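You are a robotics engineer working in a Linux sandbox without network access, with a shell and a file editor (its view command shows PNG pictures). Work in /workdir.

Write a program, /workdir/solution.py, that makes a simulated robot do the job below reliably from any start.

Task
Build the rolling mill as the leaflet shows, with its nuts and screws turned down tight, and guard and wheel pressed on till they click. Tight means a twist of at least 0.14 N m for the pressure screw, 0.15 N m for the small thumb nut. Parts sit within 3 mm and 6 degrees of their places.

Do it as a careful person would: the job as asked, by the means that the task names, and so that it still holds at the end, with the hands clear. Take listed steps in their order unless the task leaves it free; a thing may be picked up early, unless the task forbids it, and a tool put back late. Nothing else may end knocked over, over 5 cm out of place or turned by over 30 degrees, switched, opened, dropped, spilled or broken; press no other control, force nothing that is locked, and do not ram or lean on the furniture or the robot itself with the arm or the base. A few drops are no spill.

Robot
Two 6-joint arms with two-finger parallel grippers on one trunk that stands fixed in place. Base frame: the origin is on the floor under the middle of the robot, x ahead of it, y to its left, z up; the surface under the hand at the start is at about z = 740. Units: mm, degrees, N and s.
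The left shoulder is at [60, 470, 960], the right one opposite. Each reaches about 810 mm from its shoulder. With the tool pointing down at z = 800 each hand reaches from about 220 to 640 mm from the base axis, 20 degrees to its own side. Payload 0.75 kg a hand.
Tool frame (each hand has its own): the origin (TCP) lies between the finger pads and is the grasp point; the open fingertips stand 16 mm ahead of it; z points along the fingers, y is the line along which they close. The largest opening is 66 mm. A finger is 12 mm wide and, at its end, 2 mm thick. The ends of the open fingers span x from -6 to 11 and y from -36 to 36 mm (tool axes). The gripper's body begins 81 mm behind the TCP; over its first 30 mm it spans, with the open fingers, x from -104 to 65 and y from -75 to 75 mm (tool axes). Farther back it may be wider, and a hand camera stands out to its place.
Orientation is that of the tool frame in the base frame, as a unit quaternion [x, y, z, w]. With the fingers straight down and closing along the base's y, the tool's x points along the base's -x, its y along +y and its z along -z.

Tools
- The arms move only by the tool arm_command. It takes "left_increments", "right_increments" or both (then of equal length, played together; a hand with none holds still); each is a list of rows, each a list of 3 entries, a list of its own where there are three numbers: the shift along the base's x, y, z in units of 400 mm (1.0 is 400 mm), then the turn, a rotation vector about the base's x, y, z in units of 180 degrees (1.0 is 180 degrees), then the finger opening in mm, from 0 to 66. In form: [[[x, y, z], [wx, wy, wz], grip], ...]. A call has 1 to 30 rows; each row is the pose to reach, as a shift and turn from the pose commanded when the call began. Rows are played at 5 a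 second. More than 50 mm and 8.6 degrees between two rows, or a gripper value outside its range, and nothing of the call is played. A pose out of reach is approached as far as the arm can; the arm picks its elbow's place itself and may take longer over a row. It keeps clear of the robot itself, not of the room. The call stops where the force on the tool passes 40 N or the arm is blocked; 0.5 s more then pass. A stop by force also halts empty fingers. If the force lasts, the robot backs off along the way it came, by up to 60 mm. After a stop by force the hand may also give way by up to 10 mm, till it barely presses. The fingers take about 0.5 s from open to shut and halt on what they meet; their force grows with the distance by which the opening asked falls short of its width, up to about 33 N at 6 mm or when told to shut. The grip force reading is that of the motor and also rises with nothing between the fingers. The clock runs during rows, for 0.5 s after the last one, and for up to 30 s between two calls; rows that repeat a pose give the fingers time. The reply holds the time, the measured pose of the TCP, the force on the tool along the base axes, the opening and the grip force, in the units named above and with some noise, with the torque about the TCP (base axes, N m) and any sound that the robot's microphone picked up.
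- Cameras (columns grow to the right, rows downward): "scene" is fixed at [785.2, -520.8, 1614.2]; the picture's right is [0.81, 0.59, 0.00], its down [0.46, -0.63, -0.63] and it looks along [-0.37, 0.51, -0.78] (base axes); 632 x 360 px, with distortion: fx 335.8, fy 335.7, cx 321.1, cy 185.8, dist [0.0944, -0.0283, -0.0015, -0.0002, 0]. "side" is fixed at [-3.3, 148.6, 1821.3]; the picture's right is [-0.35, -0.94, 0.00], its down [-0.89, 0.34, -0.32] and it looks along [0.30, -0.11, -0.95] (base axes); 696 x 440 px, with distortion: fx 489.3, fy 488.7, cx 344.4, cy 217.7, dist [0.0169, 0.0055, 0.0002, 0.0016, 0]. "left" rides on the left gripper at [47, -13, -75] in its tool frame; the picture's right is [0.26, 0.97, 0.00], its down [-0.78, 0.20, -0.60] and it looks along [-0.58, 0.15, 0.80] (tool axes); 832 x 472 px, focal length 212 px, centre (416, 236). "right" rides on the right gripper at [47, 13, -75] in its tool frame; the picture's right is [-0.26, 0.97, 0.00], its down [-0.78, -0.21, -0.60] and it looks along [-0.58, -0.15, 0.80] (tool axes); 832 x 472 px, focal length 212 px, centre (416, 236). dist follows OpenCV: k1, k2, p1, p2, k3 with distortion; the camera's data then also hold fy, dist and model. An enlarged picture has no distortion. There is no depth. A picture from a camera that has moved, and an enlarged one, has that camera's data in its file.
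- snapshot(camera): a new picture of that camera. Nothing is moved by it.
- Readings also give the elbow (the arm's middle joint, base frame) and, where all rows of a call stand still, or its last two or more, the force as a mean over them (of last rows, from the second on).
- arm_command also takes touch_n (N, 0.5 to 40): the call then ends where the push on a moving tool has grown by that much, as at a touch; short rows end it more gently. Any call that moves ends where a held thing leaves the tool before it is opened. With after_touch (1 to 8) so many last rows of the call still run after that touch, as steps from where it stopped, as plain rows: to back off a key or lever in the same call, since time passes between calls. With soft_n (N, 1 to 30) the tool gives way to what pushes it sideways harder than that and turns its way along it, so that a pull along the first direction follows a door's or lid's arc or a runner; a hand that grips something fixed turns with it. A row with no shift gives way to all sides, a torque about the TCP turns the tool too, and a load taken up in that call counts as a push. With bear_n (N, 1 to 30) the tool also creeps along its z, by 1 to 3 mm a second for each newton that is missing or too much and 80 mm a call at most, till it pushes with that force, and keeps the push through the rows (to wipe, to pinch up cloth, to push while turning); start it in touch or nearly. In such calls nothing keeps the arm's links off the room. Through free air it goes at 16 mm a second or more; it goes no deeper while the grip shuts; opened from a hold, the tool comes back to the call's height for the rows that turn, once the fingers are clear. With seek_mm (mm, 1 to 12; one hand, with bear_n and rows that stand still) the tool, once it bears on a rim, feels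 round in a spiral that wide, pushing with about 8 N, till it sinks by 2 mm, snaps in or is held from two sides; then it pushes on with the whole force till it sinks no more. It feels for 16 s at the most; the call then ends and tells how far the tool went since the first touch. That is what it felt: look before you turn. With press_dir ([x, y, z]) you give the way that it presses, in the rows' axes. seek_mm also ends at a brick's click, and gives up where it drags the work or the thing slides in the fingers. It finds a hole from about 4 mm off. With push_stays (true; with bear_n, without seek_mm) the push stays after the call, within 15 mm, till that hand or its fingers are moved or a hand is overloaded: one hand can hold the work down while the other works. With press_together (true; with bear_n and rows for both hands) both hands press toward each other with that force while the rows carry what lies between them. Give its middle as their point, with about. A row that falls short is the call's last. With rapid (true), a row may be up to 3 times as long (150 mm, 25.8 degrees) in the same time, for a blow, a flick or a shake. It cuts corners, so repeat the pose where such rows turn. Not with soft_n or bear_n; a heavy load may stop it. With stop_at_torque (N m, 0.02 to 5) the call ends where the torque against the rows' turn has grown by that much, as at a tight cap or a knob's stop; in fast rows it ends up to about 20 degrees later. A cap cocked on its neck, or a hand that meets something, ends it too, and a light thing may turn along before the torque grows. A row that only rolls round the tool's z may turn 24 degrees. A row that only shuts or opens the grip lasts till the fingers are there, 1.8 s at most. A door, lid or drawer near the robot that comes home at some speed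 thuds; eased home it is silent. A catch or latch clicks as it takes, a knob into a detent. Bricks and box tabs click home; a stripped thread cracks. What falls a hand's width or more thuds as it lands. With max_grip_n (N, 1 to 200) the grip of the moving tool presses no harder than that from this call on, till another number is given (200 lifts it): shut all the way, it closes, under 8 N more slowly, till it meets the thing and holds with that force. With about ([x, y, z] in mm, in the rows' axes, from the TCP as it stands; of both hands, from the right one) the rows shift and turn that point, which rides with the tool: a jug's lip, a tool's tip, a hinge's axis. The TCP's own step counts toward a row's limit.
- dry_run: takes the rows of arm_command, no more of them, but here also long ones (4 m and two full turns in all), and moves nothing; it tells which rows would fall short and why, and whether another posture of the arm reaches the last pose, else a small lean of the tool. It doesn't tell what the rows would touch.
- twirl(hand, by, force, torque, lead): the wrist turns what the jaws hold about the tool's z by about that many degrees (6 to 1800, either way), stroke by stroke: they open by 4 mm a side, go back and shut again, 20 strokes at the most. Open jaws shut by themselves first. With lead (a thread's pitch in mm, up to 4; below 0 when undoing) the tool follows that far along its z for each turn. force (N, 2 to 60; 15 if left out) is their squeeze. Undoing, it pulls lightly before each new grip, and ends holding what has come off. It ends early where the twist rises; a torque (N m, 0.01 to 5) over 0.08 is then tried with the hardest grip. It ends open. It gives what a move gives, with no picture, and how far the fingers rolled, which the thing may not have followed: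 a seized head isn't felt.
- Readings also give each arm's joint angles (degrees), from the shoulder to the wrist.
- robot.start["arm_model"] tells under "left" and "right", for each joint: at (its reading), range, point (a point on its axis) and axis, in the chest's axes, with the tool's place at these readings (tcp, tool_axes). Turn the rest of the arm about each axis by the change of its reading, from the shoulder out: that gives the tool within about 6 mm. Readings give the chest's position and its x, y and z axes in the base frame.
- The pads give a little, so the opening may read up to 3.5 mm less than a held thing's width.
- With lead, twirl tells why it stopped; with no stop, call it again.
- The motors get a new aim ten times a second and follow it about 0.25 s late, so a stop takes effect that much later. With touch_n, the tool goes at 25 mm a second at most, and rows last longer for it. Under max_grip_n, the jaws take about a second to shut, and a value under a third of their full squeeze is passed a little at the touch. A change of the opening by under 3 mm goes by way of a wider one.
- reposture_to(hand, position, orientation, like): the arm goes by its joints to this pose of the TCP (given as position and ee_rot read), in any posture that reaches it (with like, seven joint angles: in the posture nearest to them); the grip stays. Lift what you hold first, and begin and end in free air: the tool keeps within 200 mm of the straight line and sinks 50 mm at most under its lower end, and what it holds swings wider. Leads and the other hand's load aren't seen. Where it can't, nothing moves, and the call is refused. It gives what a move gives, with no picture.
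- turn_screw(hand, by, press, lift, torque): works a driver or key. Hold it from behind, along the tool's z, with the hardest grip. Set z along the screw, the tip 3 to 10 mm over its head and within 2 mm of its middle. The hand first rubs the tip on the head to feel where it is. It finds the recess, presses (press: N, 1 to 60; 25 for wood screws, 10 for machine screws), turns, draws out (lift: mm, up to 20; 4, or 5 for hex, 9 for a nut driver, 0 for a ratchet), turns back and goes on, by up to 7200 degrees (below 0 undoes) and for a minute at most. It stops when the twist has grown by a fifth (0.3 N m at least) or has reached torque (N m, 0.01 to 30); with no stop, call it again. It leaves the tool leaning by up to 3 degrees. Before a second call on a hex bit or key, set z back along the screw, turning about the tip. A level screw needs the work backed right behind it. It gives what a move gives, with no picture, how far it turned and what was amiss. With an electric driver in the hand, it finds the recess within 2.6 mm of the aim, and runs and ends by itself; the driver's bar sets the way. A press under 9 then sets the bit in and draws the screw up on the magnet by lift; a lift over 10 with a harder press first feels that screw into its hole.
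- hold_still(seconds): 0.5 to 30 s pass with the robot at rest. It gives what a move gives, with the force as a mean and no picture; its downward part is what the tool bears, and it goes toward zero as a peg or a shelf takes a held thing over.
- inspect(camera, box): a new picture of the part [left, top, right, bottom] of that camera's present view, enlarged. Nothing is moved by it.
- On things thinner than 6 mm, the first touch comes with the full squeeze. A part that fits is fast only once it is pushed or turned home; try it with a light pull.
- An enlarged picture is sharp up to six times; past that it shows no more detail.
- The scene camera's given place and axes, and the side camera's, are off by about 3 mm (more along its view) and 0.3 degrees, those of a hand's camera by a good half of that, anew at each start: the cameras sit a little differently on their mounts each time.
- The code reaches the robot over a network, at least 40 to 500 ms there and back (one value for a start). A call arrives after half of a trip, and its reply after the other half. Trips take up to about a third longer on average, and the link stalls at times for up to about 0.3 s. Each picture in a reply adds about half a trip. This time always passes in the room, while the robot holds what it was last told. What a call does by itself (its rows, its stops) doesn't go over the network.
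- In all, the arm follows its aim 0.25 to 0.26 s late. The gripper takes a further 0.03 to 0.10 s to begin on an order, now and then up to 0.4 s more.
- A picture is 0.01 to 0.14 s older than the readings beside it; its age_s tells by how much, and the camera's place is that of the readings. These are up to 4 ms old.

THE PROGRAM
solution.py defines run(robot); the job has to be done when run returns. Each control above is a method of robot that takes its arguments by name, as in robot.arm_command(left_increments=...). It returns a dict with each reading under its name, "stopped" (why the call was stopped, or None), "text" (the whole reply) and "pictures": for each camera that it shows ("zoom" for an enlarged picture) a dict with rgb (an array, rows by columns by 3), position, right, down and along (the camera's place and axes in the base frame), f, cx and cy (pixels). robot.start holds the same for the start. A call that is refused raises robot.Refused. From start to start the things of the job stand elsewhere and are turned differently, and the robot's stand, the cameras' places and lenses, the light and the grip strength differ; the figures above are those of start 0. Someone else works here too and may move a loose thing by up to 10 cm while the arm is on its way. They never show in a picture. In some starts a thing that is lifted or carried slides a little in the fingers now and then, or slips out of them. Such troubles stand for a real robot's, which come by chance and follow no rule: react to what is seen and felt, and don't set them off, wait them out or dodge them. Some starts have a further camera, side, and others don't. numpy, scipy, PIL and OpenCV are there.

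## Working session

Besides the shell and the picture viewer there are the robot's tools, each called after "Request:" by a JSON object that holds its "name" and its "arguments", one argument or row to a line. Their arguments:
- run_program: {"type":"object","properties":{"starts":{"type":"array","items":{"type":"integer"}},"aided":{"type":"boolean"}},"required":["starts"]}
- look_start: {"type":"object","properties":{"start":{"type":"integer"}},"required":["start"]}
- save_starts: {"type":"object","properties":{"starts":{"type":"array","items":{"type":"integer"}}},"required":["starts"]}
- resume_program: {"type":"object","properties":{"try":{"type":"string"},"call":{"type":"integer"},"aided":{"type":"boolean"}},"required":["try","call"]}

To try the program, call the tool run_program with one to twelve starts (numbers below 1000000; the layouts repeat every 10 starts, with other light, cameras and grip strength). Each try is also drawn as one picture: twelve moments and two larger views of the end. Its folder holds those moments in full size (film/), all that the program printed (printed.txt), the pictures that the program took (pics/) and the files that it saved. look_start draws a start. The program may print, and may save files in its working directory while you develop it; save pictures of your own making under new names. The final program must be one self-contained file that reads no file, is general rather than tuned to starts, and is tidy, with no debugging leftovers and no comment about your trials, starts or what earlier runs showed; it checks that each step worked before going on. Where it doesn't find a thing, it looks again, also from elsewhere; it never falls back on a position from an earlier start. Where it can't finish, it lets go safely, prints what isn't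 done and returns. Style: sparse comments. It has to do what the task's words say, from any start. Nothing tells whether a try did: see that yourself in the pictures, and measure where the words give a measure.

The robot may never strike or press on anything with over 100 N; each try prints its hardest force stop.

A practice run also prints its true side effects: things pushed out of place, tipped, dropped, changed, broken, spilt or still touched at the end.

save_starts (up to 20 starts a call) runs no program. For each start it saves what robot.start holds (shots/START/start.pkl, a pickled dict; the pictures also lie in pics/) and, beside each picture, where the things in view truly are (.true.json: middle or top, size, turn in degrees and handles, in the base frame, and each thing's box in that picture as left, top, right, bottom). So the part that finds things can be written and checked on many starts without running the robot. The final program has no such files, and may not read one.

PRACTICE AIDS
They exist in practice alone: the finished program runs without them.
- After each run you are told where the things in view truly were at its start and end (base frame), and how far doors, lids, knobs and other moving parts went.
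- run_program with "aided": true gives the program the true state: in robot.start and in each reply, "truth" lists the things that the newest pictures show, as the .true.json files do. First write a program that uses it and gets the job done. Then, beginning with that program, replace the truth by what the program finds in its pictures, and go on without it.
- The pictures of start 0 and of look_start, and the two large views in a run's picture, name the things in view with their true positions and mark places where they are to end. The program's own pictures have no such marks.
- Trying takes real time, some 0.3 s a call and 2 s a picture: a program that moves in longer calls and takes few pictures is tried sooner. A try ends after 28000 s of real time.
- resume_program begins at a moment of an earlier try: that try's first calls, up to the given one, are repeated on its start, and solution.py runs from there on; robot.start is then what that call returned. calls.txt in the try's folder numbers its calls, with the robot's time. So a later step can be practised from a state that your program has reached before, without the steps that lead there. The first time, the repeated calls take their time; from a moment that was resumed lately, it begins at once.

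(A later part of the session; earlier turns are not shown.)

```bash
cd /workdir; for s in 41 49 50 53; do echo "== $s"; tools/T 40 $s; done
```

```text
== 41
145:haul 62.70 stay [350.49] (([43.77]), ([363., 0.]), -108, ['feed table', 'pressure screw'], [[[0.8, 0.0, -0.6], [-45.5, 31.0, 6
206:STOP left 298.10 row 4 : the force on the tool passed its limit at 40 N (the readings are from after the stop) [-12.6 4.8 -0.3
207:STOP right 298.10 row 4 : the force on the tool passed its limit at 40 N (the readings are from after the stop) [ -8.6 -14.2 -
209:STOP left 299.40 row 4 : the force on the tool passed its limit at 40 N (the readings are from after the stop) [ 1.9 -1.9 -1.7
210:STOP right 299.40 row 4 : the force on the tool passed its limit at 40 N (the readings are from after the stop) [ -7.9 -14. -0
212:STOP left 300.70 row 4 : the force on the tool passed its limit at 40 N (the readings are from after the stop) [-5.7 0. -1.5]
213:STOP right 300.70 row 4 : the force on the tool passed its limit at 40 N (the readings are from after the stop) [-10.7 -18.2 -
215:STOP left 302.10 row 4 : the force on the tool passed its limit at 40 N (the readings are from after the stop) [-1.2 -0.8 0. ]
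216:STOP right 302.10 row 4 : the force on the tool passed its limit at 40 N (the readings are from after the stop) [-2.8 -6.2 -2.
222:haul 48.81 stay [344.74] (([44.03]), ([363., 0.]), -109, [], [[[0.8, 0.0, -0.6], [-45.5, 31.0, 62.0]], [[0.0, 0.6, -0.8], [45.
241:STOP right 346.40 row 4 : the force on the tool passed its limit at 40 N (the readings are from after the stop) [ -5.5 -12.1 -
242:STOP left 346.40 row 4 : the force on the tool passed its limit at 40 N (the readings are from after the stop) [-7.7 2.3 0.4]
244:STOP right 347.90 row 4 : the force on the tool passed its limit at 40 N (the readings are from after the stop) [-5. -6.1 -0.6
245:STOP left 347.90 row 4 : the force on the tool passed its limit at 40 N (the readings are from after the stop) [-5.8 -0.3 -1.3
247:STOP right 349.20 row 4 : the force on the tool passed its limit at 40 N (the readings are from after the stop) [ -6.8 -12.7 -
248:STOP left 349.20 row 4 : the force on the tool passed its limit at 40 N (the readings are from after the stop) [ 1.8 -2.5 -1.3
250:STOP right 351.00 row 6 : the force on the tool passed its limit at 40 N (the readings are from after the stop) [-4.9 -5.4 0.1
251:STOP left 351.00 row 6 : the force on the tool passed its limit at 40 N (the readings are from after the stop) [-9. 4.3 -0.6]
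258:haul 46.38 stay [334.78] (([42.07]), ([363., 0.]), -102, [], [[[0.8, 0.0, -0.6], [-45.5, 31.0, 62.0]], [[0.0, 0.6, -0.8], [45.
277:STOP left 398.20 row 6 : the force on the tool passed its limit at 40 N (the readings are from after the stop) [-8.5 1.1 -1.7]
278:STOP right 398.20 row 6 : the force on the tool passed its limit at 40 N (the readings are from after the stop) [-11.4 -20.8 1
280:STOP left 399.70 row 4 : the force on the tool passed its limit at 40 N (the readings are from after the stop) [-7.7 2.8 -1.8]
281:STOP right 399.70 row 4 : the force on the tool passed its limit at 40 N (the readings are from after the stop) [ -5.1 -10.9 -
287:haul 9.82 stay [41.82] None
<328:0@475> <383:1@538> <431:2@591> <473:3@640> <532:4@723> <573:5@768> <605:6@816> <638:7@865> <677:8@921> <718:9@968> 793:SOUND 1066.20 heard: snap
<796:10@1072> <831:11@1117> <886:12@1183> <947:13@1333> <996:14@1506> <1065:15@1709> <1135:16@1899> <1188:17@2045> <1238:18@2189> 1267:SOUND 2229.00 heard: snap
<1270:19@2236> 
== 49
121:haul 114.07 stay [596.33] (([46.04]), ([429., 132.]), 129, ['guard', 'half bearing'], [[[-0.8, 0.0, -0.6], [45.5, -31.0, 62.0]
195:STOP left 302.80 row 5 : the force on the tool passed its limit at 40 N (the readings are from after the stop) [-9.3 7. 2.6]
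196:STOP right 302.80 row 5 : the force on the tool passed its limit at 40 N (the readings are from after the stop) [-14.8 -13.7 -
198:STOP left 304.20 row 4 : the force on the tool passed its limit at 40 N (the readings are from after the stop) [-11.4 7.2 1.2]
199:STOP right 304.20 row 4 : the force on the tool passed its limit at 40 N (the readings are from after the stop) [-15.9 -16.5 0
201:STOP left 305.90 row 5 : the force on the tool passed its limit at 40 N (the readings are from after the stop) [-12.8 8.4 4.7]
202:STOP right 305.90 row 5 : the force on the tool passed its limit at 40 N (the readings are from after the stop) [-13. -18.1 0.
204:STOP left 307.40 row 4 : the force on the tool passed its limit at 40 N (the readings are from after the stop) [-4.1 2.7 -0.4]
205:STOP right 307.40 row 4 : the force on the tool passed its limit at 40 N (the readings are from after the stop) [-4. -5.3 -1. 
210:haul 48.96 stay [348.42] (([38.95]), ([407., 99.]), -177, [], [[[0.0, 0.6, -0.8], [45.5, -31.0, 62.0]], [[0.0, -0.8, -0.6], [-
231:STOP right 357.00 row 3 : the force on the tool passed its limit at 40 N (the readings are from after the stop) [-4.8 -5. -2.5
232:STOP left 357.00 row 3 : the force on the tool passed its limit at 40 N (the readings are from after the stop) [-24.8 9.4 0.1]
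234:STOP right 358.80 row 5 : the force on the tool passed its limit at 40 N (the readings are from after the stop) [-8.9 -7.5 -1.
235:STOP left 358.80 row 5 : the force on the tool passed its limit at 40 N (the readings are from after the stop) [-22.6 7.2 0.7]
237:STOP right 360.60 row 5 : the force on the tool passed its limit at 40 N (the readings are from after the stop) [-3.8 -1.4 -1.
238:STOP left 360.60 row 5 : the force on the tool passed its limit at 40 N (the readings are from after the stop) [-18. 6.4 -1.9]
240:STOP right 362.10 row 4 : the force on the tool passed its limit at 40 N (the readings are from after the stop) [-3.9 -0.9 -0.
241:STOP left 362.10 row 4 : the force on the tool passed its limit at 40 N (the readings are from after the stop) [-17.5 6.3 -1.1
246:haul 47.17 stay [319.22] (([38.89]), ([407., 99.]), -177, [], [[[0.0, 0.6, -0.8], [45.5, -31.0, 62.0]], [[0.0, -0.8, -0.6], [-
270:haul 44.52 stay [77.34] (([42.62]), ([418., 110.]), -179, [], [[[0.0, 0.6, -0.8], [-45.5, -31.0, 62.0]], [[0.0, -0.6, -0.8], [
287:STOP right 464.40 row 4 : the force on the tool passed its limit at 40 N (the readings are from after the stop) [ 8.6 10.6 1.4
288:STOP left 464.40 row 4 : the force on the tool passed its limit at 40 N (the readings are from after the stop) [5.5 0.4 2.5]
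<338:0@547> <435:1@689> 451:TROUBLE row 8 steps farther than a row can; nothing moved
452:TROUBLE the left arm cannot go there: it found no way there; nothing moved
453:TROUBLE row 2 steps farther than a row can; nothing moved
477:STOP left 772.60 row 10 : the held thing left the tool [-6.9 3.9 -4.4]
478:TROUBLE the left arm met something on its way
479:lost long roller [408.63 111.9 921.34]
664:TROUBLE a long roller was not found
789:TROUBLE a long roller was not found
912:TROUBLE a long roller was not found
1027:TROUBLE a long roller was not found
1028:FAILED 2 long roller a long roller was not found

== 50
417:haul 55.53 stay [278.03] (([41.93]), ([407., 99.]), -179, ['half bearing'], [[[0.0, 0.6, -0.8], [45.5, -31.0, 62.0]], [[0.0, -
418:lost half bearing [314.52 91.04 752.9 ]
419:TROUBLE the half bearing is not where it was
448:haul 55.53 stay [279.78] (([41.93]), ([407., 99.]), -179, ['half bearing'], [[[0.0, 0.6, -0.8], [45.5, -31.0, 62.0]], [[0.0, -
489:haul 27.43 stay [41.43] None
<526:0@632> <565:1@692> <611:2@739> <648:3@788> <679:4@828> <720:5@881> <755:6@920> 804:UNSEAT half bearing
805:TROUBLE the half bearing is not in its place
<841:7@1015> <879:8@1062> <929:9@1140> 1069:TROUBLE the guard cannot be fitted as it is held
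1144:SOUND 1412.30 heard: snap
<1147:10@1419> <1195:11@1479> 1226:TROUBLE something is in the way of putting the yoke down
<1279:12@1590> <1332:13@1724> <1386:14@1866> <1440:15@2011> <1522:16@2196> <1570:17@2328> <1618:18@2471> 1677:SHORT left 2550.70 , approached as far as the arm can: row 8 (row 8: the arm would meet the robot's body; short by 13.0 mm an
1678:TROUBLE the left arm met something on its way
1681:SHORT left 2555.60 , approached as far as the arm can: row 6 (row 6: the arm would meet the robot's body; short by 12.0 mm an
1682:TROUBLE the left arm met something on its way
1685:SHORT left 2560.60 , approached as far as the arm can: row 6 (row 6: the arm would meet the robot's body; short by 12.0 mm an
1686:TROUBLE the left arm met something on its way
1689:SHORT left 2565.50 , approached as far as the arm can: row 6 (row 6: the arm would meet the robot's body; short by 15.0 mm an
1690:TROUBLE the left arm met something on its way
1693:SHORT left 2570.50 , approached as far as the arm can: row 6 (row 6: the arm would meet the robot's body; short by 13.0 mm an
1694:TROUBLE the left arm met something on its way
1697:SHORT left 2575.40 , approached as far as the arm can: row 6 (row 6: the arm would meet the robot's body; short by 14.0 mm an
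1698:TROUBLE the left arm met something on its way
1701:SHORT left 2580.40 , approached as far as the arm can: row 6 (row 6: the arm would meet the robot's body; short by 15.0 mm an
1702:TROUBLE the left arm met something on its way
1705:SHORT left 2585.40 , approached as far as the arm can: row 6 (row 6: the arm would meet the robot's body; short by 15.0 mm an
1706:TROUBLE the left arm met something on its way
1707:FAILED 19 wheel the left arm met something on its way

== 53
111:haul 129.53 stay [632.48] (([79.99]), ([385., -11.]), 99, ['feed table', 'pressure screw', 'nut', 'nut'], [[[-0.8, 0.0, -0.6],
233:STOP right 319.00 row 5 : the force on the tool passed its limit at 40 N (the readings are from after the stop) [-21. -8.8 -0.
234:STOP left 319.00 row 5 : the force on the tool passed its limit at 40 N (the readings are from after the stop) [-22.6 12.8 2. 
236:STOP right 320.40 row 4 : the force on the tool passed its limit at 40 N (the readings are from after the stop) [-18.8 -6.4 0.
237:STOP left 320.40 row 4 : the force on the tool passed its limit at 40 N (the readings are from after the stop) [-20. 8.9 -0.3]
239:STOP right 321.80 row 4 : the force on the tool passed its limit at 40 N (the readings are from after the stop) [-18.8 -8.4 1.
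240:STOP left 321.80 row 4 : the force on the tool passed its limit at 40 N (the readings are from after the stop) [-18.1 8.2 -0.9
242:STOP right 323.10 row 4 : the force on the tool passed its limit at 40 N (the readings are from after the stop) [-17.4 -6.4 0.
243:STOP left 323.10 row 4 : the force on the tool passed its limit at 40 N (the readings are from after the stop) [-17.9 8.1 0.5]
248:haul 112.74 stay [601.9] (([85.26]), ([374., 0.]), 100, ['yoke'], [[[-0.8, 0.0, -0.6], [45.5, 31.0, 78.0]], [[0.8, 0.0, -0.6],
253:lost yoke [323.58 -95.84 791.4 ]
254:TROUBLE the yoke is not where it was
256:haul 105.74 stay [603.06] (([85.26]), ([374., 0.]), 100, [], [[[-0.8, 0.0, -0.6], [45.5, 31.0, 78.0]], [[0.8, 0.0, -0.6], [-45
274:STOP right 387.90 row 6 : the force on the tool passed its limit at 40 N (the readings are from after the stop) [-19.9 -8.4 0.
275:STOP left 387.90 row 6 : the force on the tool passed its limit at 40 N (the readings are from after the stop) [-20.4 11.4 1.1
277:STOP right 389.80 row 6 : the force on the tool passed its limit at 40 N (the readings are from after the stop) [-18.9 -8.4 2.
278:STOP left 389.80 row 6 : the force on the tool passed its limit at 40 N (the readings are from after the stop) [-17.5 8.4 1.4]
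280:STOP right 391.00 row 3 : the force on the tool passed its limit at 40 N (the readings are from after the stop) [-15. -5.4 0. 
281:STOP left 391.00 row 3 : the force on the tool passed its limit at 40 N (the readings are from after the stop) [-12. 4.9 -0.4]
286:haul 60.59 stay [83.59] None
<326:0@464> 328:lost half bearing [422.8 329.89 754.12]
329:TROUBLE the half bearing is not where it was
<405:1@574> 421:STOP left 610.00 row 19 : the held thing left the tool [-1.2 0.8 0. ]
422:TROUBLE the left arm met something on its way
423:lost long roller [499.37 497.88 777.67]
<490:2@679> <529:3@723> <584:4@794> <648:5@879> <683:6@923> 752:STOP left 1031.80 row 9 : the held thing left the tool [10.3 -4.3 1.3]
753:TROUBLE the left arm met something on its way
754:lost half bearing [501.49 388.08 901.46]
<802:7@1084> <840:8@1132> <891:9@1188> 931:SOUND 1244.60 heard: snap
<934:10@1250> <1009:11@1319> <1053:12@1374> <1110:13@1527> <1170:14@1694> <1225:15@1850> 1288:STOP right 2004.20 row 5 : the force on the tool passed its limit at 40 N (the readings are from after the stop) [4.3 3.4 1.9
<1290:16@2011> <1343:17@2144> <1397:18@2283> 1428:SOUND 2323.20 heard: snap
<1431:19@2328> 
```

```bash
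cd /workdir && G='creep\|righted\|home\|spot' W=200 tools/P 40 49 436 500; grep -n "" runs/040_start49/calls.txt | sed -n '395,440p' | cut -c1-200
```

```text
route long roller 15.16 left seat 689.00
 examine long roller 0.59 [0.67 0.78 0. 1.] [-2.14 -0.81 -2.8 1.18 -0.21 0.82]
 [o046] examine short roller 0.60 [0.66 0.83 0. 0.91] [0.46 0.09 -0.01 4.54 2.95 -4.56]
 [o047] examine half bearing 0.82 [0.82 0.99 0. 0.94] [0.27 -0.66 -0.14 -0.07 1.23 -0.87]
 [o048]pick left long roller [562.17 358.58 774.75] cost 7.06 1.00 4.26 tilt 3.74 open 40.00 32 askew 0 lead inf
 gap 31.20 [4.6 -0.4 5.5]
TROUBLE row 8 steps farther than a row can; nothing moved
TROUBLE the left arm cannot go there: it found no way there; nothing moved
TROUBLE row 2 steps farther than a row can; nothing moved
 settle [18.49 16.05 23.07 75.46 88.76 11.8] [1.41 0.03 -0.33 1.91 1.14 -5.79] 720.70
 held long roller 0.67 0.85 [-0.01 -2.21 0.15 0.81 -0.87 0.61] 31.20
 [o049]set down long roller [0.04 -0.23 -0.2 0.4 -0.39 -1.7] [-4.3 -1. 10.2]
 examine long roller 0.60 [0.68 0.78 0. 1.] [-0.83 -0.87 0.23 1.41 -1.72 2.05]
 [o050]route long roller 13.65 left seat 742.20
 examine long roller 0.57 [0.66 0.76 0. 0.9] [0.66 0.42 -0.12 0.23 -0.81 0.72]
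 [o051]pick left long roller [564.23 355.67 775.81] cost 6.75 1.00 6.61 tilt 3.10 open 40.00 32 askew 0 lead inf
 gap 31.20 [-5.2 1.1 5.5]
STOP left 772.60 stopped in row 10 (left hand): the held thing left the tool; the commanded pose is now the measured one [-6.9 3.9 -4.4]
TROUBLE the left arm met something on its way
lost long roller [408.63 111.9 921.34]
 settle [-1.03 -2.06 -0.23 3.26 -1.33 17.27] [-1.03 -1.74 0.04 2.76 -0.84 17.17] 775.90
395:395 665.2 s arm_command
396:396 665.4 s inspect
397:397 665.9 s snapshot
398:398 666.2 s inspect
399:399 667.7 s arm_command
400:400 668.8 s arm_command
401:401 670.0 s arm_command
402:402 671.1 s arm_command
403:403 673.1 s arm_command
404:404 677.0 s arm_command
405:405 677.2 s inspect
406:406 682.1 s arm_command
407:407 684.1 s arm_command
408:408 687.0 s arm_command
409:409 689.0 s arm_command
410:410 689.2 s snapshot
411:411 689.5 s inspect
412:412 690.1 s inspect
413:413 697.0 s arm_command
414:414 697.2 s inspect
415:415 697.7 s inspect
416:416 698.2 s inspect
417:417 698.7 s snapshot
418:418 701.1 s arm_command
419:419 702.3 s arm_command
420:420 703.5 s arm_command
421:421 704.6 s arm_command
422:422 705.8 s arm_command
423:423 706.9 s arm_command
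424:424 708.0 s arm_command
425:425 710.4 s arm_command
426:426 714.2 s arm_command
427:427 716.8 s arm_command
428:428 719.3 s arm_command
429:429 720.7 s reposture_to
430:430 724.5 s arm_command
431:431 727.7 s arm_command
432:432 727.9 s inspect
433:433 729.2 s arm_command
434:434 730.4 s arm_command
435:435 731.5 s arm_command
436:436 732.6 s arm_command
437:437 733.8 s arm_command
438:438 734.9 s arm_command
439:439 736.0 s arm_command
440:440 737.6 s arm_command
```

```bash
cd /workdir && G='creep\|righted\|home\|spot' W=330 tools/P 40 50 1618 1690; cat src/55_haul.py
```

```text
DONE 18 pressure screw 2471.90
route wheel 3.91 right seat 2375.40
 examine wheel 0.77 [0.78 0.99 0. 0.98] [0.04 2.07 -0.37 -0.34 1.24 3.67]
 [o217]pick right wheel [576.57 -300.76 798.27] cost 0.00 2.88 1.02 tilt 14.65 open 24.20 12.20 askew 0 lead 90.31
 gap 11.70 [3.4 1. 4.7]
 settle [0.12 0.03 -0.12 -1.95 -0.78 -4.8] [-0.71 -0.09 -0.07 -1.71 -2.73 -6.88] 2501.30
 held wheel 0.81 0.63 [0.2 -0.09 -0.14 -0.35 -0.01 0.04] 11.70
 [o218] frame 0.72 0.20 [-0.07 0.36 -0.22 0.27 0.3 1.02]
 [o219] [o220] engage wheel (0, 0) depth 6 early 0.00
 within wheel in 3.93 short 11.07 < 11.40 aside 1.17 [-11.03 1.47 0.16] [-6.7 -9.2 4.8] False
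 held wheel 0.88 0.63 [1.15 -1.14 -0.75 -1.42 -1.07 1.33] 11.70
 [o221] within wheel in 2.94 short 12.06 < 11.40 aside 2.07 [-12.04 1.22 -1.8] [-6.7 -9.2 4.8] False
 held wheel 0.87 0.65 [0. -0.4 -0.04 -0.03 0.03 -0.04] 11.70
 [o222] frame 0.73 0.17 [-0.01 0.37 -0.23 0.05 0.5 0.8]
 [o223] [o224] engage wheel (0, 0) depth 6 early 0.00
 within wheel in 2.97 short 12.03 < 11.40 aside 3.00 [-12.07 -0.49 -2.81] [-2.6 -1.2 0.9] False
 within wheel in 8.58 short 6.42 < 11.40 aside 1.09 [-6.44 -0.44 -0.86] [-0.6 0.1 -0.7] False
 held wheel 0.86 0.64 [-0.32 -0. 0.25 -0.46 0.32 0.53] 11.70
 [o225] within wheel in 8.91 short 6.09 < 11.40 aside 1.72 [-6.11 -0.45 -1.56] [-0.6 0.1 -0.7] False
 press [0.51 1.35 -0.63 -3.5 1.63 2.73] [-13. -16.8 5.1] 11.70
 press [0.56 1.32 -0.3 -5.1 1.66 2.88] [-13.2 -17.4 5.] 11.70
 snapped False [0.52 1.3 0.21 0.8 0.79 3.] [-9.8 -12.1 5.8]
 held wheel 0.87 0.64 [0.55 -0.34 -0.36 -2.33 -0.57 2.15] 11.70
 [o226] within wheel in 15.46 short -0.46 < 5.00 aside 1.01 [0.46 0.52 -0.86] [-9.8 -12.1 5.8] False
press wheel 0 13 [-1.19 6.7] [0.71 -0.02 -0.71]
SHORT left 2550.70 , approached as far as the arm can: row 8 (row 8: the arm would meet the robot's body; short by 13.0 mm and 0.0 degrees) right_position: [236.7, -494.0, 987.5] right_ee_rot: [0.006, 0.999, 0.025, -0.0
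TROUBLE the left arm met something on its way
 settle [-0.25 0.2 0.15 -0.75 -0.74 14.89] [-1.81 -0.21 0.38 0.55 -4.21 16.29] 2553.80
press wheel 0 13 [-1.19 6.7] [0.71 -0.02 -0.71]
SHORT left 2555.60 , approached as far as the arm can: row 6 (row 6: the arm would meet the robot's body; short by 12.0 mm and 0.0 degrees) right_position: [236.2, -494.1, 987.3] right_ee_rot: [0.007, 0.999, 0.025, -0.0
TROUBLE the left arm met something on its way
 settle [-0.35 0.2 0.11 -0.96 -0.73 13.98] [-1.61 -0.21 0.21 0.14 -3.61 15.18] 2558.70
press wheel 0 13 [-1.19 6.7] [0.71 -0.02 -0.71]
SHORT left 2560.60 , approached as far as the arm can: row 6 (row 6: the arm would meet the robot's body; short by 12.0 mm and 0.0 degrees) right_position: [235.7, -494.2, 987.1] right_ee_rot: [0.007, 0.999, 0.025, -0.0
TROUBLE the left arm met something on its way
 settle [-0.18 0.29 -0.32 -1.04 -3.24 13.79] [-1.83 -0.21 0.12 0.46 -6.31 15.29] 2563.60
press wheel 0 13 [-1.19 6.7] [0.71 -0.02 -0.71]
SHORT left 2565.50 , approached as far as the arm can: row 6 (row 6: the arm would meet the robot's body; short by 15.0 mm and 0.0 degrees) right_position: [235.5, -494.2, 987.2] right_ee_rot: [0.007, 0.999, 0.025, -0.0
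TROUBLE the left arm met something on its way

    def frame_cost(self, frames, reserve):
        """How awkward the work is with the frame at each of these poses."""
        def least(tools, back, prices, heavy=False):
            tools, raised = frames[:, None] @ tools, frames[:, None] @ shift(back) @ tools
            return np.min([np.minimum((arm.strain(tools, reserve, heavy) + arm.strain(raised, reserve, heavy)) / 2,
                                      np.maximum(norm(arm.wrist(tools), axis=2) / 8 - 30, 40)) + price
                           for arm, price in zip(self.scene.arms, prices)], (0, 2))

        footing = sample(self.scene.inland, apply(frames, FRAME_FEET))
        cost = 5 * (footing < 10).sum(1) + 25 * (footing == 0).sum(1) + least(SEATS[-1].pose @ HUB_PUSHES[::3], 30 * X, (0, 0))
        for seat in SEATS:
            tools, poor = seat_tools(seat)
            places = [part.middle for part in self.scene.parts if part.kind is seat.kind] or [np.zeros(3)]
            afar = [np.mean(norm(places - arm.shoulder, axis=1) > 700) for arm in self.scene.arms]
            handover = 60 if seat.kind in (LONG, SHORT, WHEEL) else TRANSFER / 2
            prices = [poor + handover * share for share in afar]
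            cost += least(tools, -seat.way * (seat.travel + 20), prices, seat.kind.heavy)
            if seat.thread:
                cost += least(seat.pose @ wind_grips(seat.kind)[::12], (seat.entry + 20) * Z, (0, 0))
        return cost

    def haul(self, gain):
        """The move of the frame that makes the work easiest, or None if none gains that much."""
        scene, (grips, apart) = self.scene, frame_grips()
        loose = [part for part in scene.parts if part.seat is None and part.kind not in (LONG, SHORT, WHEEL)]
        fixed, touched = scene.terrain(loose + [FRAME]), Bystanders(loose)
        start = np.r_[scene.frame[:2, 3], heading(scene.frame)]
        moves = np.mgrid[330:531:11, -110:133:11, -45:46:9].reshape(3, -1).T - start * (1, 1, 0)
        x, y, yaw = (start + moves * np.linspace(0, 1, 7)[:, None, None]).T
        paths = shift(np.dstack([x, y, np.full(x.shape, TABLE)])) @ turn(Z, yaw)
        rims = apply(paths[:, 1:].astype('f4'), FRAME_RIM).reshape(len(paths), -1, 3)
        clear = (fixed.height(rims, 9) < TABLE + 1).all(1) & (sample(scene.inland, paths[:, -1, :3, 3]) > 44)
        paths, rims, grazed = paths[clear], rims[clear], touched(rims[clear])
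        effort = self.frame_cost(paths[:, -1], 8) + norm(moves[clear] / (60, 60, 12), axis=1)
        bound, hand = effort + TRANSFER * touched.count(grazed), hand_points(44)[::3].astype('f4')
        best = self.frame_cost(scene.frame[None], 4)[0] - gain, None
        for k in np.argsort(bound)[:400]:
            if bound[k] > best[0]:
                break
            tools = paths[k] @ grips[:, None]
            hands = apply(tools.astype('f4'), hand).reshape(len(grips), -1, 3)
            walled = np.where((fixed.height(hands, 7) + 6 < hands[..., 2]).all(1), 0, np.inf)
            left, right = (2 * arm.strain(tools).max(1) + walled for arm in scene.arms)
            near = touched(hands)
            near = near[:, None] | near | grazed[k]
            total = apart + left[:, None] + right + TRANSFER * touched.count(near) + effort[k]
            pair = np.unravel_index(total.argmin(), total.shape)
            if total[pair] < best[0]:
                best = total[pair], Haul(grips[list(pair)], paths[k, -1], np.concatenate([rims[k], *hands[list(pair)]]),
                                         touched.named(near[pair]))
                log('   ', total[pair], apart[pair], left[pair[0]], right[pair[1]])  # DEV
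        log('haul', best[0], 'stay', self.frame_cost(scene.frame[None], 4), best[1] and (self.frame_cost(best[1].end[None], 4), best[1].end[:2, 3], round(heading(best[1].end)), [p.kind.name for p in best[1].in_way], best[1].grips[:, :3, 2:].round(1).transpose(0, 2, 1).tolist()))  # DEV
        return best[1]


@functools.lru_cache
def seat_tools(seat):
    """A few unlike tool poses on the frame that put a part into its seat, and how poor each is."""
    kind, frame = seat.kind, shift(450, 0, TABLE)
    before = [(other.kind.shape, frame @ other.pose) for other in SEATS[:SEATS.index(seat)]]
    terrain = Terrain(np.full(CELLS.shape[:2], TABLE, 'f4'), [(FRAME, frame)] + before)
    grasps, widths, poor, blind = kind.grasps
    tools = seat.short(seat.thread + seat.early) @ kind.twins[:, None] @ grasps
    cost = np.where(tools[..., 2, 2] < -0.1, poor + 4 * blind + np.maximum(tools[..., 2, 2] + 0.6, 0) * 6, np.inf)
    for width in np.unique(widths):
        able = (cost < np.inf) & (widths == width)
        cost[able] += crowding(terrain, frame @ tools[able], width, LEEWAYS[:3])[0]
    tools, cost, chosen = tools[cost < np.inf], cost[cost < np.inf], []
    while len(chosen) < 30 and cost.min() < np.inf:
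        chosen.append((tools[cost.argmin()], cost.min()))
        cost[norm(apply(tools - chosen[-1][0], (25, 0, -HAND)), axis=1) < 35] = np.inf
    return [np.array(column) for column in zip(*chosen)]


FRAME_RIM = np.concatenate([grid((-88, 64), (y, y), (0, 0), 12) for y in (-76, 76)]
                           + [grid((x, x), 76, (0, 0), 12) for x in (-88, 64)]).astype('f4')
FRAME_FEET = grid((-80, 56), 68, (0, 0), 200)
Haul = collections.namedtuple('Haul', 'grips end swept in_way')


@functools.lru_cache
def frame_grips():
    """Tool poses on the frame that take a post low down from outside, and the cost of crowding each pair of them."""
    grips = []
    for a, b, (tilt, z), spin in itertools.product(SIGNS, SIGNS, ((38, 62), (50, 62), (62, 62), (52, 78), (64, 78)), HALF_TURNS):
        post = shift(a * 45.5, b * 31, z)
        grips += [post @ turn(Y, a * tilt) @ DOWN @ spin, post @ turn(X, -b * tilt) @ DOWN @ turn(Z, 90) @ spin]
    grips = np.array([T for T in grips if FRAME.distance(apply(T, hand_points(44))).min() > 1.5])
    hands = apply(grips, hand_points(44)[::2])
    gaps = np.array([KDTree(hand).query(hands, distance_upper_bound=60)[0].min(1) for hand in hands])
    high = (grips[:, 2, 3] - 62) / 4
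    return grips, np.where(gaps > 24, np.maximum(48 - gaps, 0) / 2, np.inf) + high + high[:, None]


class Bystanders:
    """Tells, as bits, which of some parts each set of points comes too near."""

    def __init__(self, parts):
        self.parts, self.bits = parts, 1 << np.arange(len(parts))
        self.chart, self.taller = np.zeros(CELLS.shape[:2], int), np.zeros(400, int)
        for part, bit in zip(parts, self.bits):
            corners, cells = apply(part.pose, part.kind.shape.corners), np.zeros(self.chart.shape, 'u1')
            footprint(cells, corners, 1, CELL)
            self.chart[grown(cells, 4) > 0] |= bit
            self.taller[:int(corners[:, 2].max() - TABLE) + 12] |= bit

    def __call__(self, points):
        heights = np.clip(points[..., 2] - TABLE, 0, 399).astype(int)
        return np.bitwise_or.reduce(sample(self.chart, points) & self.taller[heights], 1)

    def count(self, bits):
        return (np.expand_dims(bits, -1) & self.bits > 0).sum(-1)

    def named(self, bits):
        return list(itertools.compress(self.parts, bits & self.bits))
```

```bash
cd /workdir && G='creep\|righted\|home\|spot' W=220 tools/P 40 41 203 221; echo; G='creep\|righted\|home\|spot' W=220 tools/P 40 49 228 300 | grep -v "^STOP"; echo;  G='creep\|righted\|home\|spot' W=220 tools/P 40 53 230 286 | grep -v "^STOP"
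```

```text
 gap 15.90 [-14.2 -22.6 5.4]
STOP left 298.10 stopped in row 4 (right hand): the force on the tool passed its limit at 40 N (the readings are from after the stop); the commanded pose is now the measured one [-12.6 4.8 -0.3]
STOP right 298.10 stopped in row 4 (right hand): the force on the tool passed its limit at 40 N (the readings are from after the stop); the commanded pose is now the measured one [-8.6 -14.2 -1.3]
 haul [0. 0. 17.78 126.63 42.49 0.] (([-0., -0., 0., 0., 0., 0.]), ([-12.6, 4.8, -0.3]), 29.8) (([0., 0., -0., 0., 0., 0.]), ([-8.6, -14.2, -1.3]), 15.9)
STOP left 299.40 stopped in row 4 (right hand): the force on the tool passed its limit at 40 N (the readings are from after the stop); the commanded pose is now the measured one [1.9 -1.9 -1.7]
STOP right 299.40 stopped in row 4 (right hand): the force on the tool passed its limit at 40 N (the readings are from after the stop); the commanded pose is now the measured one [-7.9 -14. -0.3]
 haul [0. 0. 17.43 124.8 41.7 0.] (([-0., 0., -0., 0., 0., 0.]), ([1.9, -1.9, -1.7]), 29.8) (([-0., -0., -0., 0., 0., 0.]), ([-7.9, -14. , -0.3]), 15.9)
STOP left 300.70 stopped in row 4 (right hand): the force on the tool passed its limit at 40 N (the readings are from after the stop); the commanded pose is now the measured one [-5.7 0. -1.5]
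STOP right 300.70 stopped in row 4 (right hand): the force on the tool passed its limit at 40 N (the readings are from after the stop); the commanded pose is now the measured one [-10.7 -18.2 -0.8]
 haul [0. 0. 17.08 121.81 40.35 0.] (([0., -0., -0., 0., 0., 0.]), ([-5.7, 0. , -1.5]), 29.8) (([-0., -0., 0., 0., 0., 0.]), ([-10.7, -18.2, -0.8]), 15.9)
STOP left 302.10 stopped in row 4 (right hand): the force on the tool passed its limit at 40 N (the readings are from after the stop); the commanded pose is now the measured one [-1.2 -0.8 0.]
STOP right 302.10 stopped in row 4 (right hand): the force on the tool passed its limit at 40 N (the readings are from after the stop); the commanded pose is now the measured one [-2.8 -6.2 -2.2]
 haul [0. 0. 16.83 120.25 40.06 0.] (([0., -0., -0., 0., 0., 0.]), ([-1.2, -0.8, 0.]), 29.8) (([0., 0., -0., 0., 0., 0.]), ([-2.8, -6.2, -2.2]), 15.9)
 refind 0.80 0.71 [-0.04 0.17 0.07 -0.76 0.28 0.45] [482.49 40.34] -91.12
 51.64 4.00 1.33 1.98
 48.81 0.00 1.04 1.16

 gap 16.00 [-8. 4. 4.9]
 haul [0. 0. -43.43 116.03 17.54 0.] (([0., -0., -0., 0., 0., 0.]), ([-4.8, -5. , -2.5]), 16.0) (([-0., 0., 0., 0., 0., 0.]), ([-24.8, 9.4, 0.1]), 16.0)
 haul [0. 0. -39.73 109.64 17.74 0.] (([0., 0., -0., 0., 0., 0.]), ([-8.9, -7.5, -1.4]), 16.0) (([0., 0., 0., 0., 0., 0.]), ([-22.6, 7.2, 0.7]), 16.0)
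 haul [0. 0. -36.34 105.26 17.39 0.] (([-0., -0., -0., 0., 0., 0.]), ([-3.8, -1.4, -1.9]), 16.0) (([0., 0., -0., 0., 0., 0.]), ([-18. , 6.4, -1.9]), 16.3)
 haul [0. 0. -34.23 101.76 16.79 0.] (([-0., 0., -0., 0., 0., 0.]), ([-3.9, -0.9, -0.6]), 16.3) (([0., -0., -0., 0., 0., 0.]), ([-17.5, 6.3, -1.1]), 16.3)
 refind 0.82 0.79 [0.21 0.16 -1.96 -0.09 -1.52 0.21] [508.67 114.27] 146.65
 47.17 0.00 1.45 3.26
haul 47.17 stay [319.22] (([38.89]), ([407., 99.]), -177, [], [[[0.0, 0.6, -0.8], [45.5, -31.0, 62.0]], [[0.0, -0.8, -0.6], [-45.5, 31.0, 62.0]]])
 settle [-0.6 -1.59 -0.06 7.19 -0.29 11.32] [-0.14 -0.63 0.03 4.13 1.13 5.05] 384.20
 frame 0.84 0.67 [0.05 0.08 0.09 -0.37 0.04 0.34]
 [o015] [o016] gap 16.00 [-1.1 2.3 7.4]
 settle [1.22 -0.91 -0.21 4.79 2.45 17.87] [0.42 -0.6 -0.35 2.87 2.06 5.7] 400.60
 frame 0.74 0.65 [-0.03 -0.07 -0.01 -0.11 0.18 0.31]
 [o017] [o018] gap 16.00 [-2.9 -4.4 6.7]
 haul [0. 0. -0.59 9.84 3.08 0.] (([0.07, -1.41, 0.55, 10.07, 4.91, 1.11]), ([23.5, -9. , -13.9]), 16.3) (([0.15, 0.07, -1.74, 6.99, -0.87, 2.34]), ([-10.4, -8.3, 2.8]), 16.0)
 haul [0. 0. -0.06 -0.84 -0.54 0.] (([-0.06, -1.11, 0.31, 9.24, 4.47, 1.09]), ([21.7, -10.6, -14.6]), 16.3) (([0.08, 0.02, -1.62, 6.55, -0.78, 2.36]), ([22.3, 22.2, -11.9]), 16.0)
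 refind 0.78 0.71 [0.2 -0.05 -1.44 -0.52 -0.38 0.43] [405.63 98.08] -178.88
 44.52 0.00 0.87 0.60
haul 44.52 stay [77.34] (([42.62]), ([418., 110.]), -179, [], [[[0.0, 0.6, -0.8], [-45.5, -31.0, 62.0]], [[0.0, -0.6, -0.8], [45.5, 31.0, 62.0]]])
 frame 0.77 0.69 [0.22 -0.19 0.04 -0.27 0.47 0.62]
 [o019] [o020] gap 16.00 [-8. -10.4 5.8]
 frame 0.81 0.83 [0.04 0.02 0.1 0.81 -0.43 0.06]
 [o021] [o022] gap 16.00 [-9.8 7.9 5.4]
 haul [0. 0. 0.12 -13.41 -10.72 0.] (([-0., 0., 0., 0., 0., 0.]), ([8.6, 10.6, 1.4]), 16.0) (([0., 0., 0., 0., 0., 0.]), ([5.5, 0.4, 2.5]), 16.0)
 haul [0. 0. -0.51 -7.49 -2.57 0.] (([-0.5 , 0.51, 0. , -7.44, -1.86, -0.15]), ([-22.7, -30.2, 2.8]), 16.0) (([0.27, -0.06, -1.02, -6.5 , -3.83, 0.49]), ([-19.2, 5.5, -2.9]), 16.0)
 haul [0. 0. -0.27 -1.91 1.78 0.] (([-0.48, 0.96, -0.13, -9.24, 0.35, -0.44]), ([-24. , -28.4, 2.9]), 16.3) (([0.44, -0.2 , -1.41, -7.97, -3.04, 0.43]), ([-24.2, 9.6, -0.7]), 16.0)
 refind 0.84 0.91 [0.02 0.1 -1.26 2.55 -2.03 -0.1] [418.64 109.74] 179.61
SAVED hauled clock 485.90 call 290
route half bearing 3.27 left seat 485.90
 settle [-1.22 -0.13 -1.12 3.41 -3.56 10.13] [-0.51 -0.29 -0.33 0.9 -1.64 0.95] 500.60
 examine half bearing 0.85 [0.86 0.99 0. 1.] [0.23 -0.59 -0.2 0.52 1.88 -0.49]
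 [o023]

 gap 29.90 [-2.2 2.9 5.5]
 haul [0. 0. -8.57 201.06 0.72 0.] (([0., -0., 0., 0., 0., 0.]), ([-21. , -8.8, -0.1]), 30.1) (([0., 0., -0., 0., 0., 0.]), ([-22.6, 12.8, 2.]), 30.1)
 haul [0. 0. -8.24 200.27 0.76 0.] (([0., -0., -0., 0., 0., 0.]), ([-18.8, -6.4, 0.1]), 30.2) (([-0., 0., -0., 0., 0., 0.]), ([-20. , 8.9, -0.3]), 30.1)
 haul [0. 0. -8.32 198.92 0.66 0.] (([0., 0., 0., 0., 0., 0.]), ([-18.8, -8.4, 1.3]), 30.4) (([-0., -0., -0., 0., 0., 0.]), ([-18.1, 8.2, -0.9]), 30.1)
 haul [0. 0. -8.05 197.9 0.81 0.] (([-0., -0., -0., 0., 0., 0.]), ([-17.4, -6.4, 0.3]), 30.6) (([0., -0., 0., 0., 0., 0.]), ([-17.9, 8.1, 0.5]), 30.2)
 refind 0.81 0.85 [0.08 0.21 0.35 -3.78 0.42 -0.06] [579.12 -9.77] 91.38
 112.74 8.00 5.58 2.65
haul 112.74 stay [601.9] (([85.26]), ([374., 0.]), 100, ['yoke'], [[[-0.8, 0.0, -0.6], [45.5, 31.0, 78.0]], [[0.8, 0.0, -0.6], [-45.5, 31.0, 78.0]]])
 settle [0.76 1.12 0.93 4.75 2.01 17.43] [0.12 -0. 0.59 0.8 0.4 1.87] 354.00
 examine yoke 0.08 [0.24 0.82 0.65 1.] [3.18 1.33 -0.34 2.54 0.5 0.19]
 [o019]lost yoke [323.58 -95.84 791.4]
TROUBLE the yoke is not where it was
 105.74 8.00 5.58 2.65
haul 105.74 stay [603.06] (([85.26]), ([374., 0.]), 100, [], [[[-0.8, 0.0, -0.6], [45.5, 31.0, 78.0]], [[0.8, 0.0, -0.6], [-45.5, 31.0, 78.0]]])
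 frame 0.85 0.83 [0.08 -0.1 -0.09 -0.25 0.42 -0.19]
 [o020] [o021] gap 29.90 [-4.3 -2.8 3.6]
 settle [-1.03 -1.66 -0.15 4.44 -3.03 16.38] [-0.01 -0.43 0.01 0.11 0.22 0.8] 379.00
 frame 0.81 0.86 [0.08 0.22 -0.11 0.05 0.26 0.23]
 [o022] [o023] gap 29.90 [2.2 2.2 4.9]
 haul [0. 0. -8.54 192.42 -10.89 0.] (([0., 0., 0., 0., 0., 0.]), ([-19.9, -8.4, 0.6]), 30.1) (([-0., -0., -0., 0., 0., 0.]), ([-20.4, 11.4, 1.1]), 30.1)
 haul [0. 0. -7.88 184.2 -10.04 0.] (([-0., -0., 0., 0., 0., 0.]), ([-18.9, -8.4, 2.1]), 30.2) (([-0., -0., -0., 0., 0., 0.]), ([-17.5, 8.4, 1.4]), 30.1)
 haul [0. 0. -7.62 183.06 -9.34 0.] (([0., -0., 0., 0., 0., 0.]), ([-15. , -5.4, 0.]), 30.2) (([-0., -0., 0., 0., 0., 0.]), ([-12. , 4.9, -0.4]), 30.1)
 haul [0. 0. -0.17 10.91 0.92 0.] (([-0.13, -1.06, -0.65, 9.74, -3.4 , 4.49]), ([19.2, 12.1, -19.3]), 30.4) (([0.83, -0.85, 0.31, 8.74, 4.37, 1.94]), ([15.3, -10.8, -21.4]), 30.2)
 refind 0.84 0.88 [0.2 0.13 0.15 -3.87 -0.86 -0.88] [381.03 0.06] 100.39
haul 60.59 stay [83.59] None
```

```bash
cd /workdir && G='creep\|righted\|home\|spot' W=200 tools/P 40 53 406 445; G='creep\|righted\|home\|spot' W=200 tools/P 40 53 738 762; cat tools/tr.py; python3 tools/tr.py 40:49 706 775
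```

```text
route long roller 14.14 left [501.72 491.55 757.3] 574.90
 examine long roller 0.57 [0.63 0.8 0. 0.92] [-0.43 1.76 -0.58 2.97 -1.35 -1.08]
 [o043]pick left long roller [561.56 257.32 775.21] cost 0.34 0.85 0.16 tilt 34.81 open 44.00 32 askew 0 lead inf
 gap 31.20 [-10. 2.5 5.7]
STOP left 610.00 stopped in row 19 (left hand): the held thing left the tool; the commanded pose is now the measured one [-1.2 0.8 0.]
TROUBLE the left arm met something on its way
lost long roller [499.37 497.88 777.67]
 settle [-0.63 -1.47 -0.03 6.06 -0.69 10.39] [-0.56 -1.4 0.09 5.56 -0.89 10.88] 613.10
route long roller 6.00 left seat 616.30
 examine long roller 0.58 [0.6 0.92 0. 0.88] [0.7 0.19 0.39 0.39 1.27 -2.47]
 [o044]pick left long roller [511.55 505.35 757.76] cost 0.08 2.34 3.56 tilt 12.31 open 44.00 32 askew 0 lead inf
 examine half bearing 0.84 [0.86 0.97 0. 1.] [-0.7 -0.03 -0.13 -1.96 2.3 -0.48]
 [o099]pick left half bearing [496.02 403.71 759.64] cost 0.08 3.06 1.81 tilt 39.73 open 37.00 25 askew 0 lead 87.78
 gap 24.60 [16.6 -7.3 -1.5]
STOP left 1031.80 stopped in row 9 (left hand): the held thing left the tool; the commanded pose is now the measured one [10.3 -4.3 1.3]
TROUBLE the left arm met something on its way
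lost half bearing [501.49 388.08 901.46]
 settle [-0.59 -0.54 0.01 -1.21 -0.4 9.17] [-0.61 -0.78 -0.07 -0.41 -0.2 9.47] 1034.90
import sys,pickle,glob,numpy as np
np.set_printoptions(linewidth=200,suppress=True,precision=2)
d=glob.glob(f'/workdir/runs/{int(sys.argv[1].split(":")[0]):03d}_start{sys.argv[1].split(":")[1] if ":" in sys.argv[1] else "*"}')[0]
for name,t,n,q,aim,want,slack,F,gap in pickle.load(open(d+'/trace.pkl','rb')):
    if float(sys.argv[2])<=t<=float(sys.argv[3]): print(name[0],t,n,'q',q,'q-aim',q-aim,F,gap)
l 706.9 2 q [ 12.61  46.39  70.9   -3.41  66.87 -75.53] q-aim [-0.3   0.53 -0.29  0.3   0.09 -0.48] [ 5.1 -0.5  4.2] 39.5
l 708.0 1 q [ 12.78  46.4   71.01  -3.84  66.78 -75.17] q-aim [-0.13  0.54 -0.18 -0.14  0.01 -0.13] [ 4.6 -0.4  5.5] 31.2
l 710.4 8 q [ 12.83  42.39  69.1   -3.58  74.09 -75.37] q-aim [-0.09  3.81  0.98  0.02 -0.18 -0.11] [ -1.    0.2 -13.3] 31.2
l 714.2 15 q [  22.25   27.77   78.62   23.71   70.37 -129.9 ] q-aim [-0.27  3.49 -0.21 -0.93  0.36  0.35] [20.8 -8.1 -5.1] 31.2
l 716.8 8 q [  22.59   23.38   74.94   22.91   73.82 -133.37] q-aim [  -8.49    6.18  -23.28  -27.95   22.93 -306.37] [  0.1   0.5 -13.5] 31.2
l 719.3 6 q [  22.62   23.07   71.12   22.61   77.62 -132.53] q-aim [ -8.46  10.43 -21.18 -22.21  19.97  37.51] [  0.2  -0.5 -13.7] 31.2
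l 724.5 13 q [ 17.18  32.31  71.33   8.12  76.51 -98.78] q-aim [ 0.26  0.5   1.58 -0.08 -0.68 -0.35] [-19.6   6.6  -7.5] 31.2
l 727.7 12 q [ 12.55  44.84  70.69  -3.4   69.14 -75.54] q-aim [ 0.06  0.98  0.23  0.1  -0.15 -0.14] [-2.  -0.9 -1.2] 31.2
l 729.2 2 q [ 13.65  46.09  69.73  -5.76  69.48 -73.52] q-aim [-0.04  0.96  1.03 -0.01 -0.35 -0.01] [-20.1   5.6  -3.1] 31.2
l 730.4 2 q [ 13.64  46.52  69.71  -5.77  69.07 -73.48] q-aim [-0.01  1.07  0.37 -0.    0.46  0.1 ] [-8.2  3.  -0.8] 31.2
l 731.5 2 q [ 13.59  46.7   70.06  -5.52  68.27 -73.81] q-aim [-0.03  0.89  0.31  0.27  0.55 -0.16] [ 1.1 -1.3  3. ] 31.2
l 732.6 2 q [ 13.63  46.71  70.15  -5.64  68.11 -73.8 ] q-aim [ 0.02  0.94  0.5   0.29  0.57 -0.3 ] [-9.5  2.7  1.5] 31.2
l 733.8 2 q [ 13.65  46.69  70.22  -5.64  68.07 -73.78] q-aim [ 0.06  0.96  0.7   0.39  0.65 -0.42] [-21.3   4.2   0.4] 31.2
l 734.9 2 q [ 13.69  46.8   70.02  -5.8   68.21 -73.67] q-aim [ 0.14  1.1   0.66  0.34  0.93 -0.44] [-12.7   1.5   1.4] 31.2
l 736.0 2 q [ 13.7   46.82  69.98  -5.8   68.24 -73.67] q-aim [ 0.2   1.2   0.7   0.4   1.08 -0.49] [-25.9   4.9  -0.1] 31.2
l 737.6 4 q [ 13.63  46.98  69.99  -5.78  67.55 -73.63] q-aim [ 0.12  0.78  0.59  0.44  1.1  -0.49] [-4.3 -1.  10.2] 31.2
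l 739.1 1 q [ 13.53  47.06  69.87  -6.01  66.55 -73.26] q-aim [ 0.03  0.86  0.48  0.21  0.11 -0.12] [-17.6   2.5   2.1] 40.7
l 741.1 6 q [ 13.61  43.78  67.07  -6.09  71.54 -73.36] q-aim [-0.09  2.76  0.6  -0.1  -0.13 -0.  ] [-2.9 -0.2 -7.2] 40.3
l 742.2 1 q [ 13.63  43.72  66.62  -6.18  72.   -73.37] q-aim [-0.08  2.7   0.14 -0.19  0.33 -0.01] [-4.6  0.3 -6.1] 66.1
l 749.3 18 q [12.68 38.38 64.38 -4.12 80.67 24.84] q-aim [ 0.08  2.64 -0.01 -0.07  0.04 -0.49] [21.1 -4.6  0.1] 66.1
l 753.4 17 q [ 11.84  39.72  69.97  -3.05  72.95 103.45] q-aim [ 0.04 -0.12  0.91  0.04 -0.53 -0.08] [ 3.3 -1.2  5.3] 66.1
l 757.1 6 q [ 12.14  42.94  70.15  -3.7   70.04 103.74] q-aim [-0.26  0.19  0.21  0.22 -0.19 -0.28] [ 5.6 -0.5  4.8] 39.9
l 758.2 2 q [ 12.23  43.81  70.47  -3.77  69.36 103.91] q-aim [-0.17  0.47  0.23  0.1  -0.11 -0.19] [-9.1  1.2  2.3] 39.9
l 759.4 2 q [ 12.27  44.18  70.78  -4.03  68.41 104.1 ] q-aim [-0.11  0.37  0.25 -0.14 -0.11  0.04] [ 6.9 -0.4  3.9] 39.9
l 760.5 2 q [ 12.32  44.81  70.8   -4.08  68.01 104.05] q-aim [-0.01  0.45 -0.01 -0.28  0.32  0.15] [0.2 0.5 3.5] 39.9
l 761.6 2 q [ 12.28  45.35  71.13  -3.93  67.11 104.  ] q-aim [ 0.02  0.45 -0.05 -0.18  0.38  0.23] [ 5.1 -1.2  4.7] 39.9
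l 762.8 2 q [ 12.3   45.96  71.62  -3.95  65.75 103.95] q-aim [ 0.11  0.49  0.11 -0.16 -0.04  0.25] [ 6.9 -1.3  3.9] 39.9
l 763.9 1 q [ 12.28  45.94  71.72  -3.85  65.74 103.96] q-aim [ 0.09  0.47  0.22 -0.06 -0.06  0.27] [-5.2  1.1  5.5] 31.2
l 766.3 8 q [ 12.25  42.1   69.25  -3.74  73.19 103.4 ] q-aim [ 0.06  3.91  0.86 -0.09 -0.14  0.14] [ -2.    0.2 -13.5] 31.2
l 770.0 14 q [24.45 28.46 74.25 12.61 72.58 59.96] q-aim [-0.33  3.18  0.63 -0.32  0.03  0.11] [ 13.1  -5.6 -12.2] 31.2
l 772.6 13 q [35.4  22.48 89.02 27.74 56.31 21.21] q-aim [-0.16 -2.16 -3.02 -2.72  5.99  4.21] [-6.9  3.9 -4.4] 0.0
l 775.0 8 q [35.39 18.77 83.73 25.46 62.25 24.89] q-aim [-0.    1.15 -0.24 -0.18 -0.1  -0.29] [-0.8 -0.7 -7.1] 0.0
```

```bash
cd /workdir && for d in runs/03[0-9]_* runs/040_* runs/02[5-9]_*; do [ -f $d/log.txt ] || continue; n=$(grep -c "^pick" $d/log.txt); [ $n -lt 8 ] && continue; echo "$d picks $n: $(grep -A3 "left the tool\|not in the fingers" $d/log.txt | grep "^lost" | sed 's/lost //; s/\.[0-9]*//g; s/  */ /g' | tr '\n' ';') slides: $(grep "^ *held" $d/log.txt | sed 's/.*\[\(.*\)\].*/\1/' | awk '{r=sqrt($1*$1+$2*$2+$3*$3); t=sqrt($4*$4+$5*$5+$6*$6); if (r>7||t>5) n++} END {print n+0}')"; done
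```

```text
runs/033_start25 picks 8: double bearing [563 79 792 ]; slides: 0
runs/036_start30 picks 24:  slides: 1
runs/036_start31 picks 36: half bearing [550 171 788];nut [543 -79 777]; slides: 1
runs/036_start33 picks 10: long roller [563 258 814]; slides: 4
runs/036_start39 picks 38:  slides: 1
runs/038_start42 picks 21:  slides: 0
runs/038_start44 picks 34:  slides: 1
runs/038_start45 picks 24:  slides: 1
runs/039_start43 picks 29:  slides: 5
runs/039_start47 picks 27:  slides: 3
runs/039_start48 picks 30:  slides: 0
runs/039_start52 picks 31: double bearing [486 67 795];nut [337 159 788]; slides: 4
runs/040_start41 picks 25:  slides: 1
runs/040_start49 picks 8: long roller [408 111 921]; slides: 0
runs/040_start50 picks 26:  slides: 1
runs/040_start53 picks 30: long roller [499 497 777];half bearing [501 388 901]; slides: 1
runs/025_start25 picks 8:  slides: 0
```

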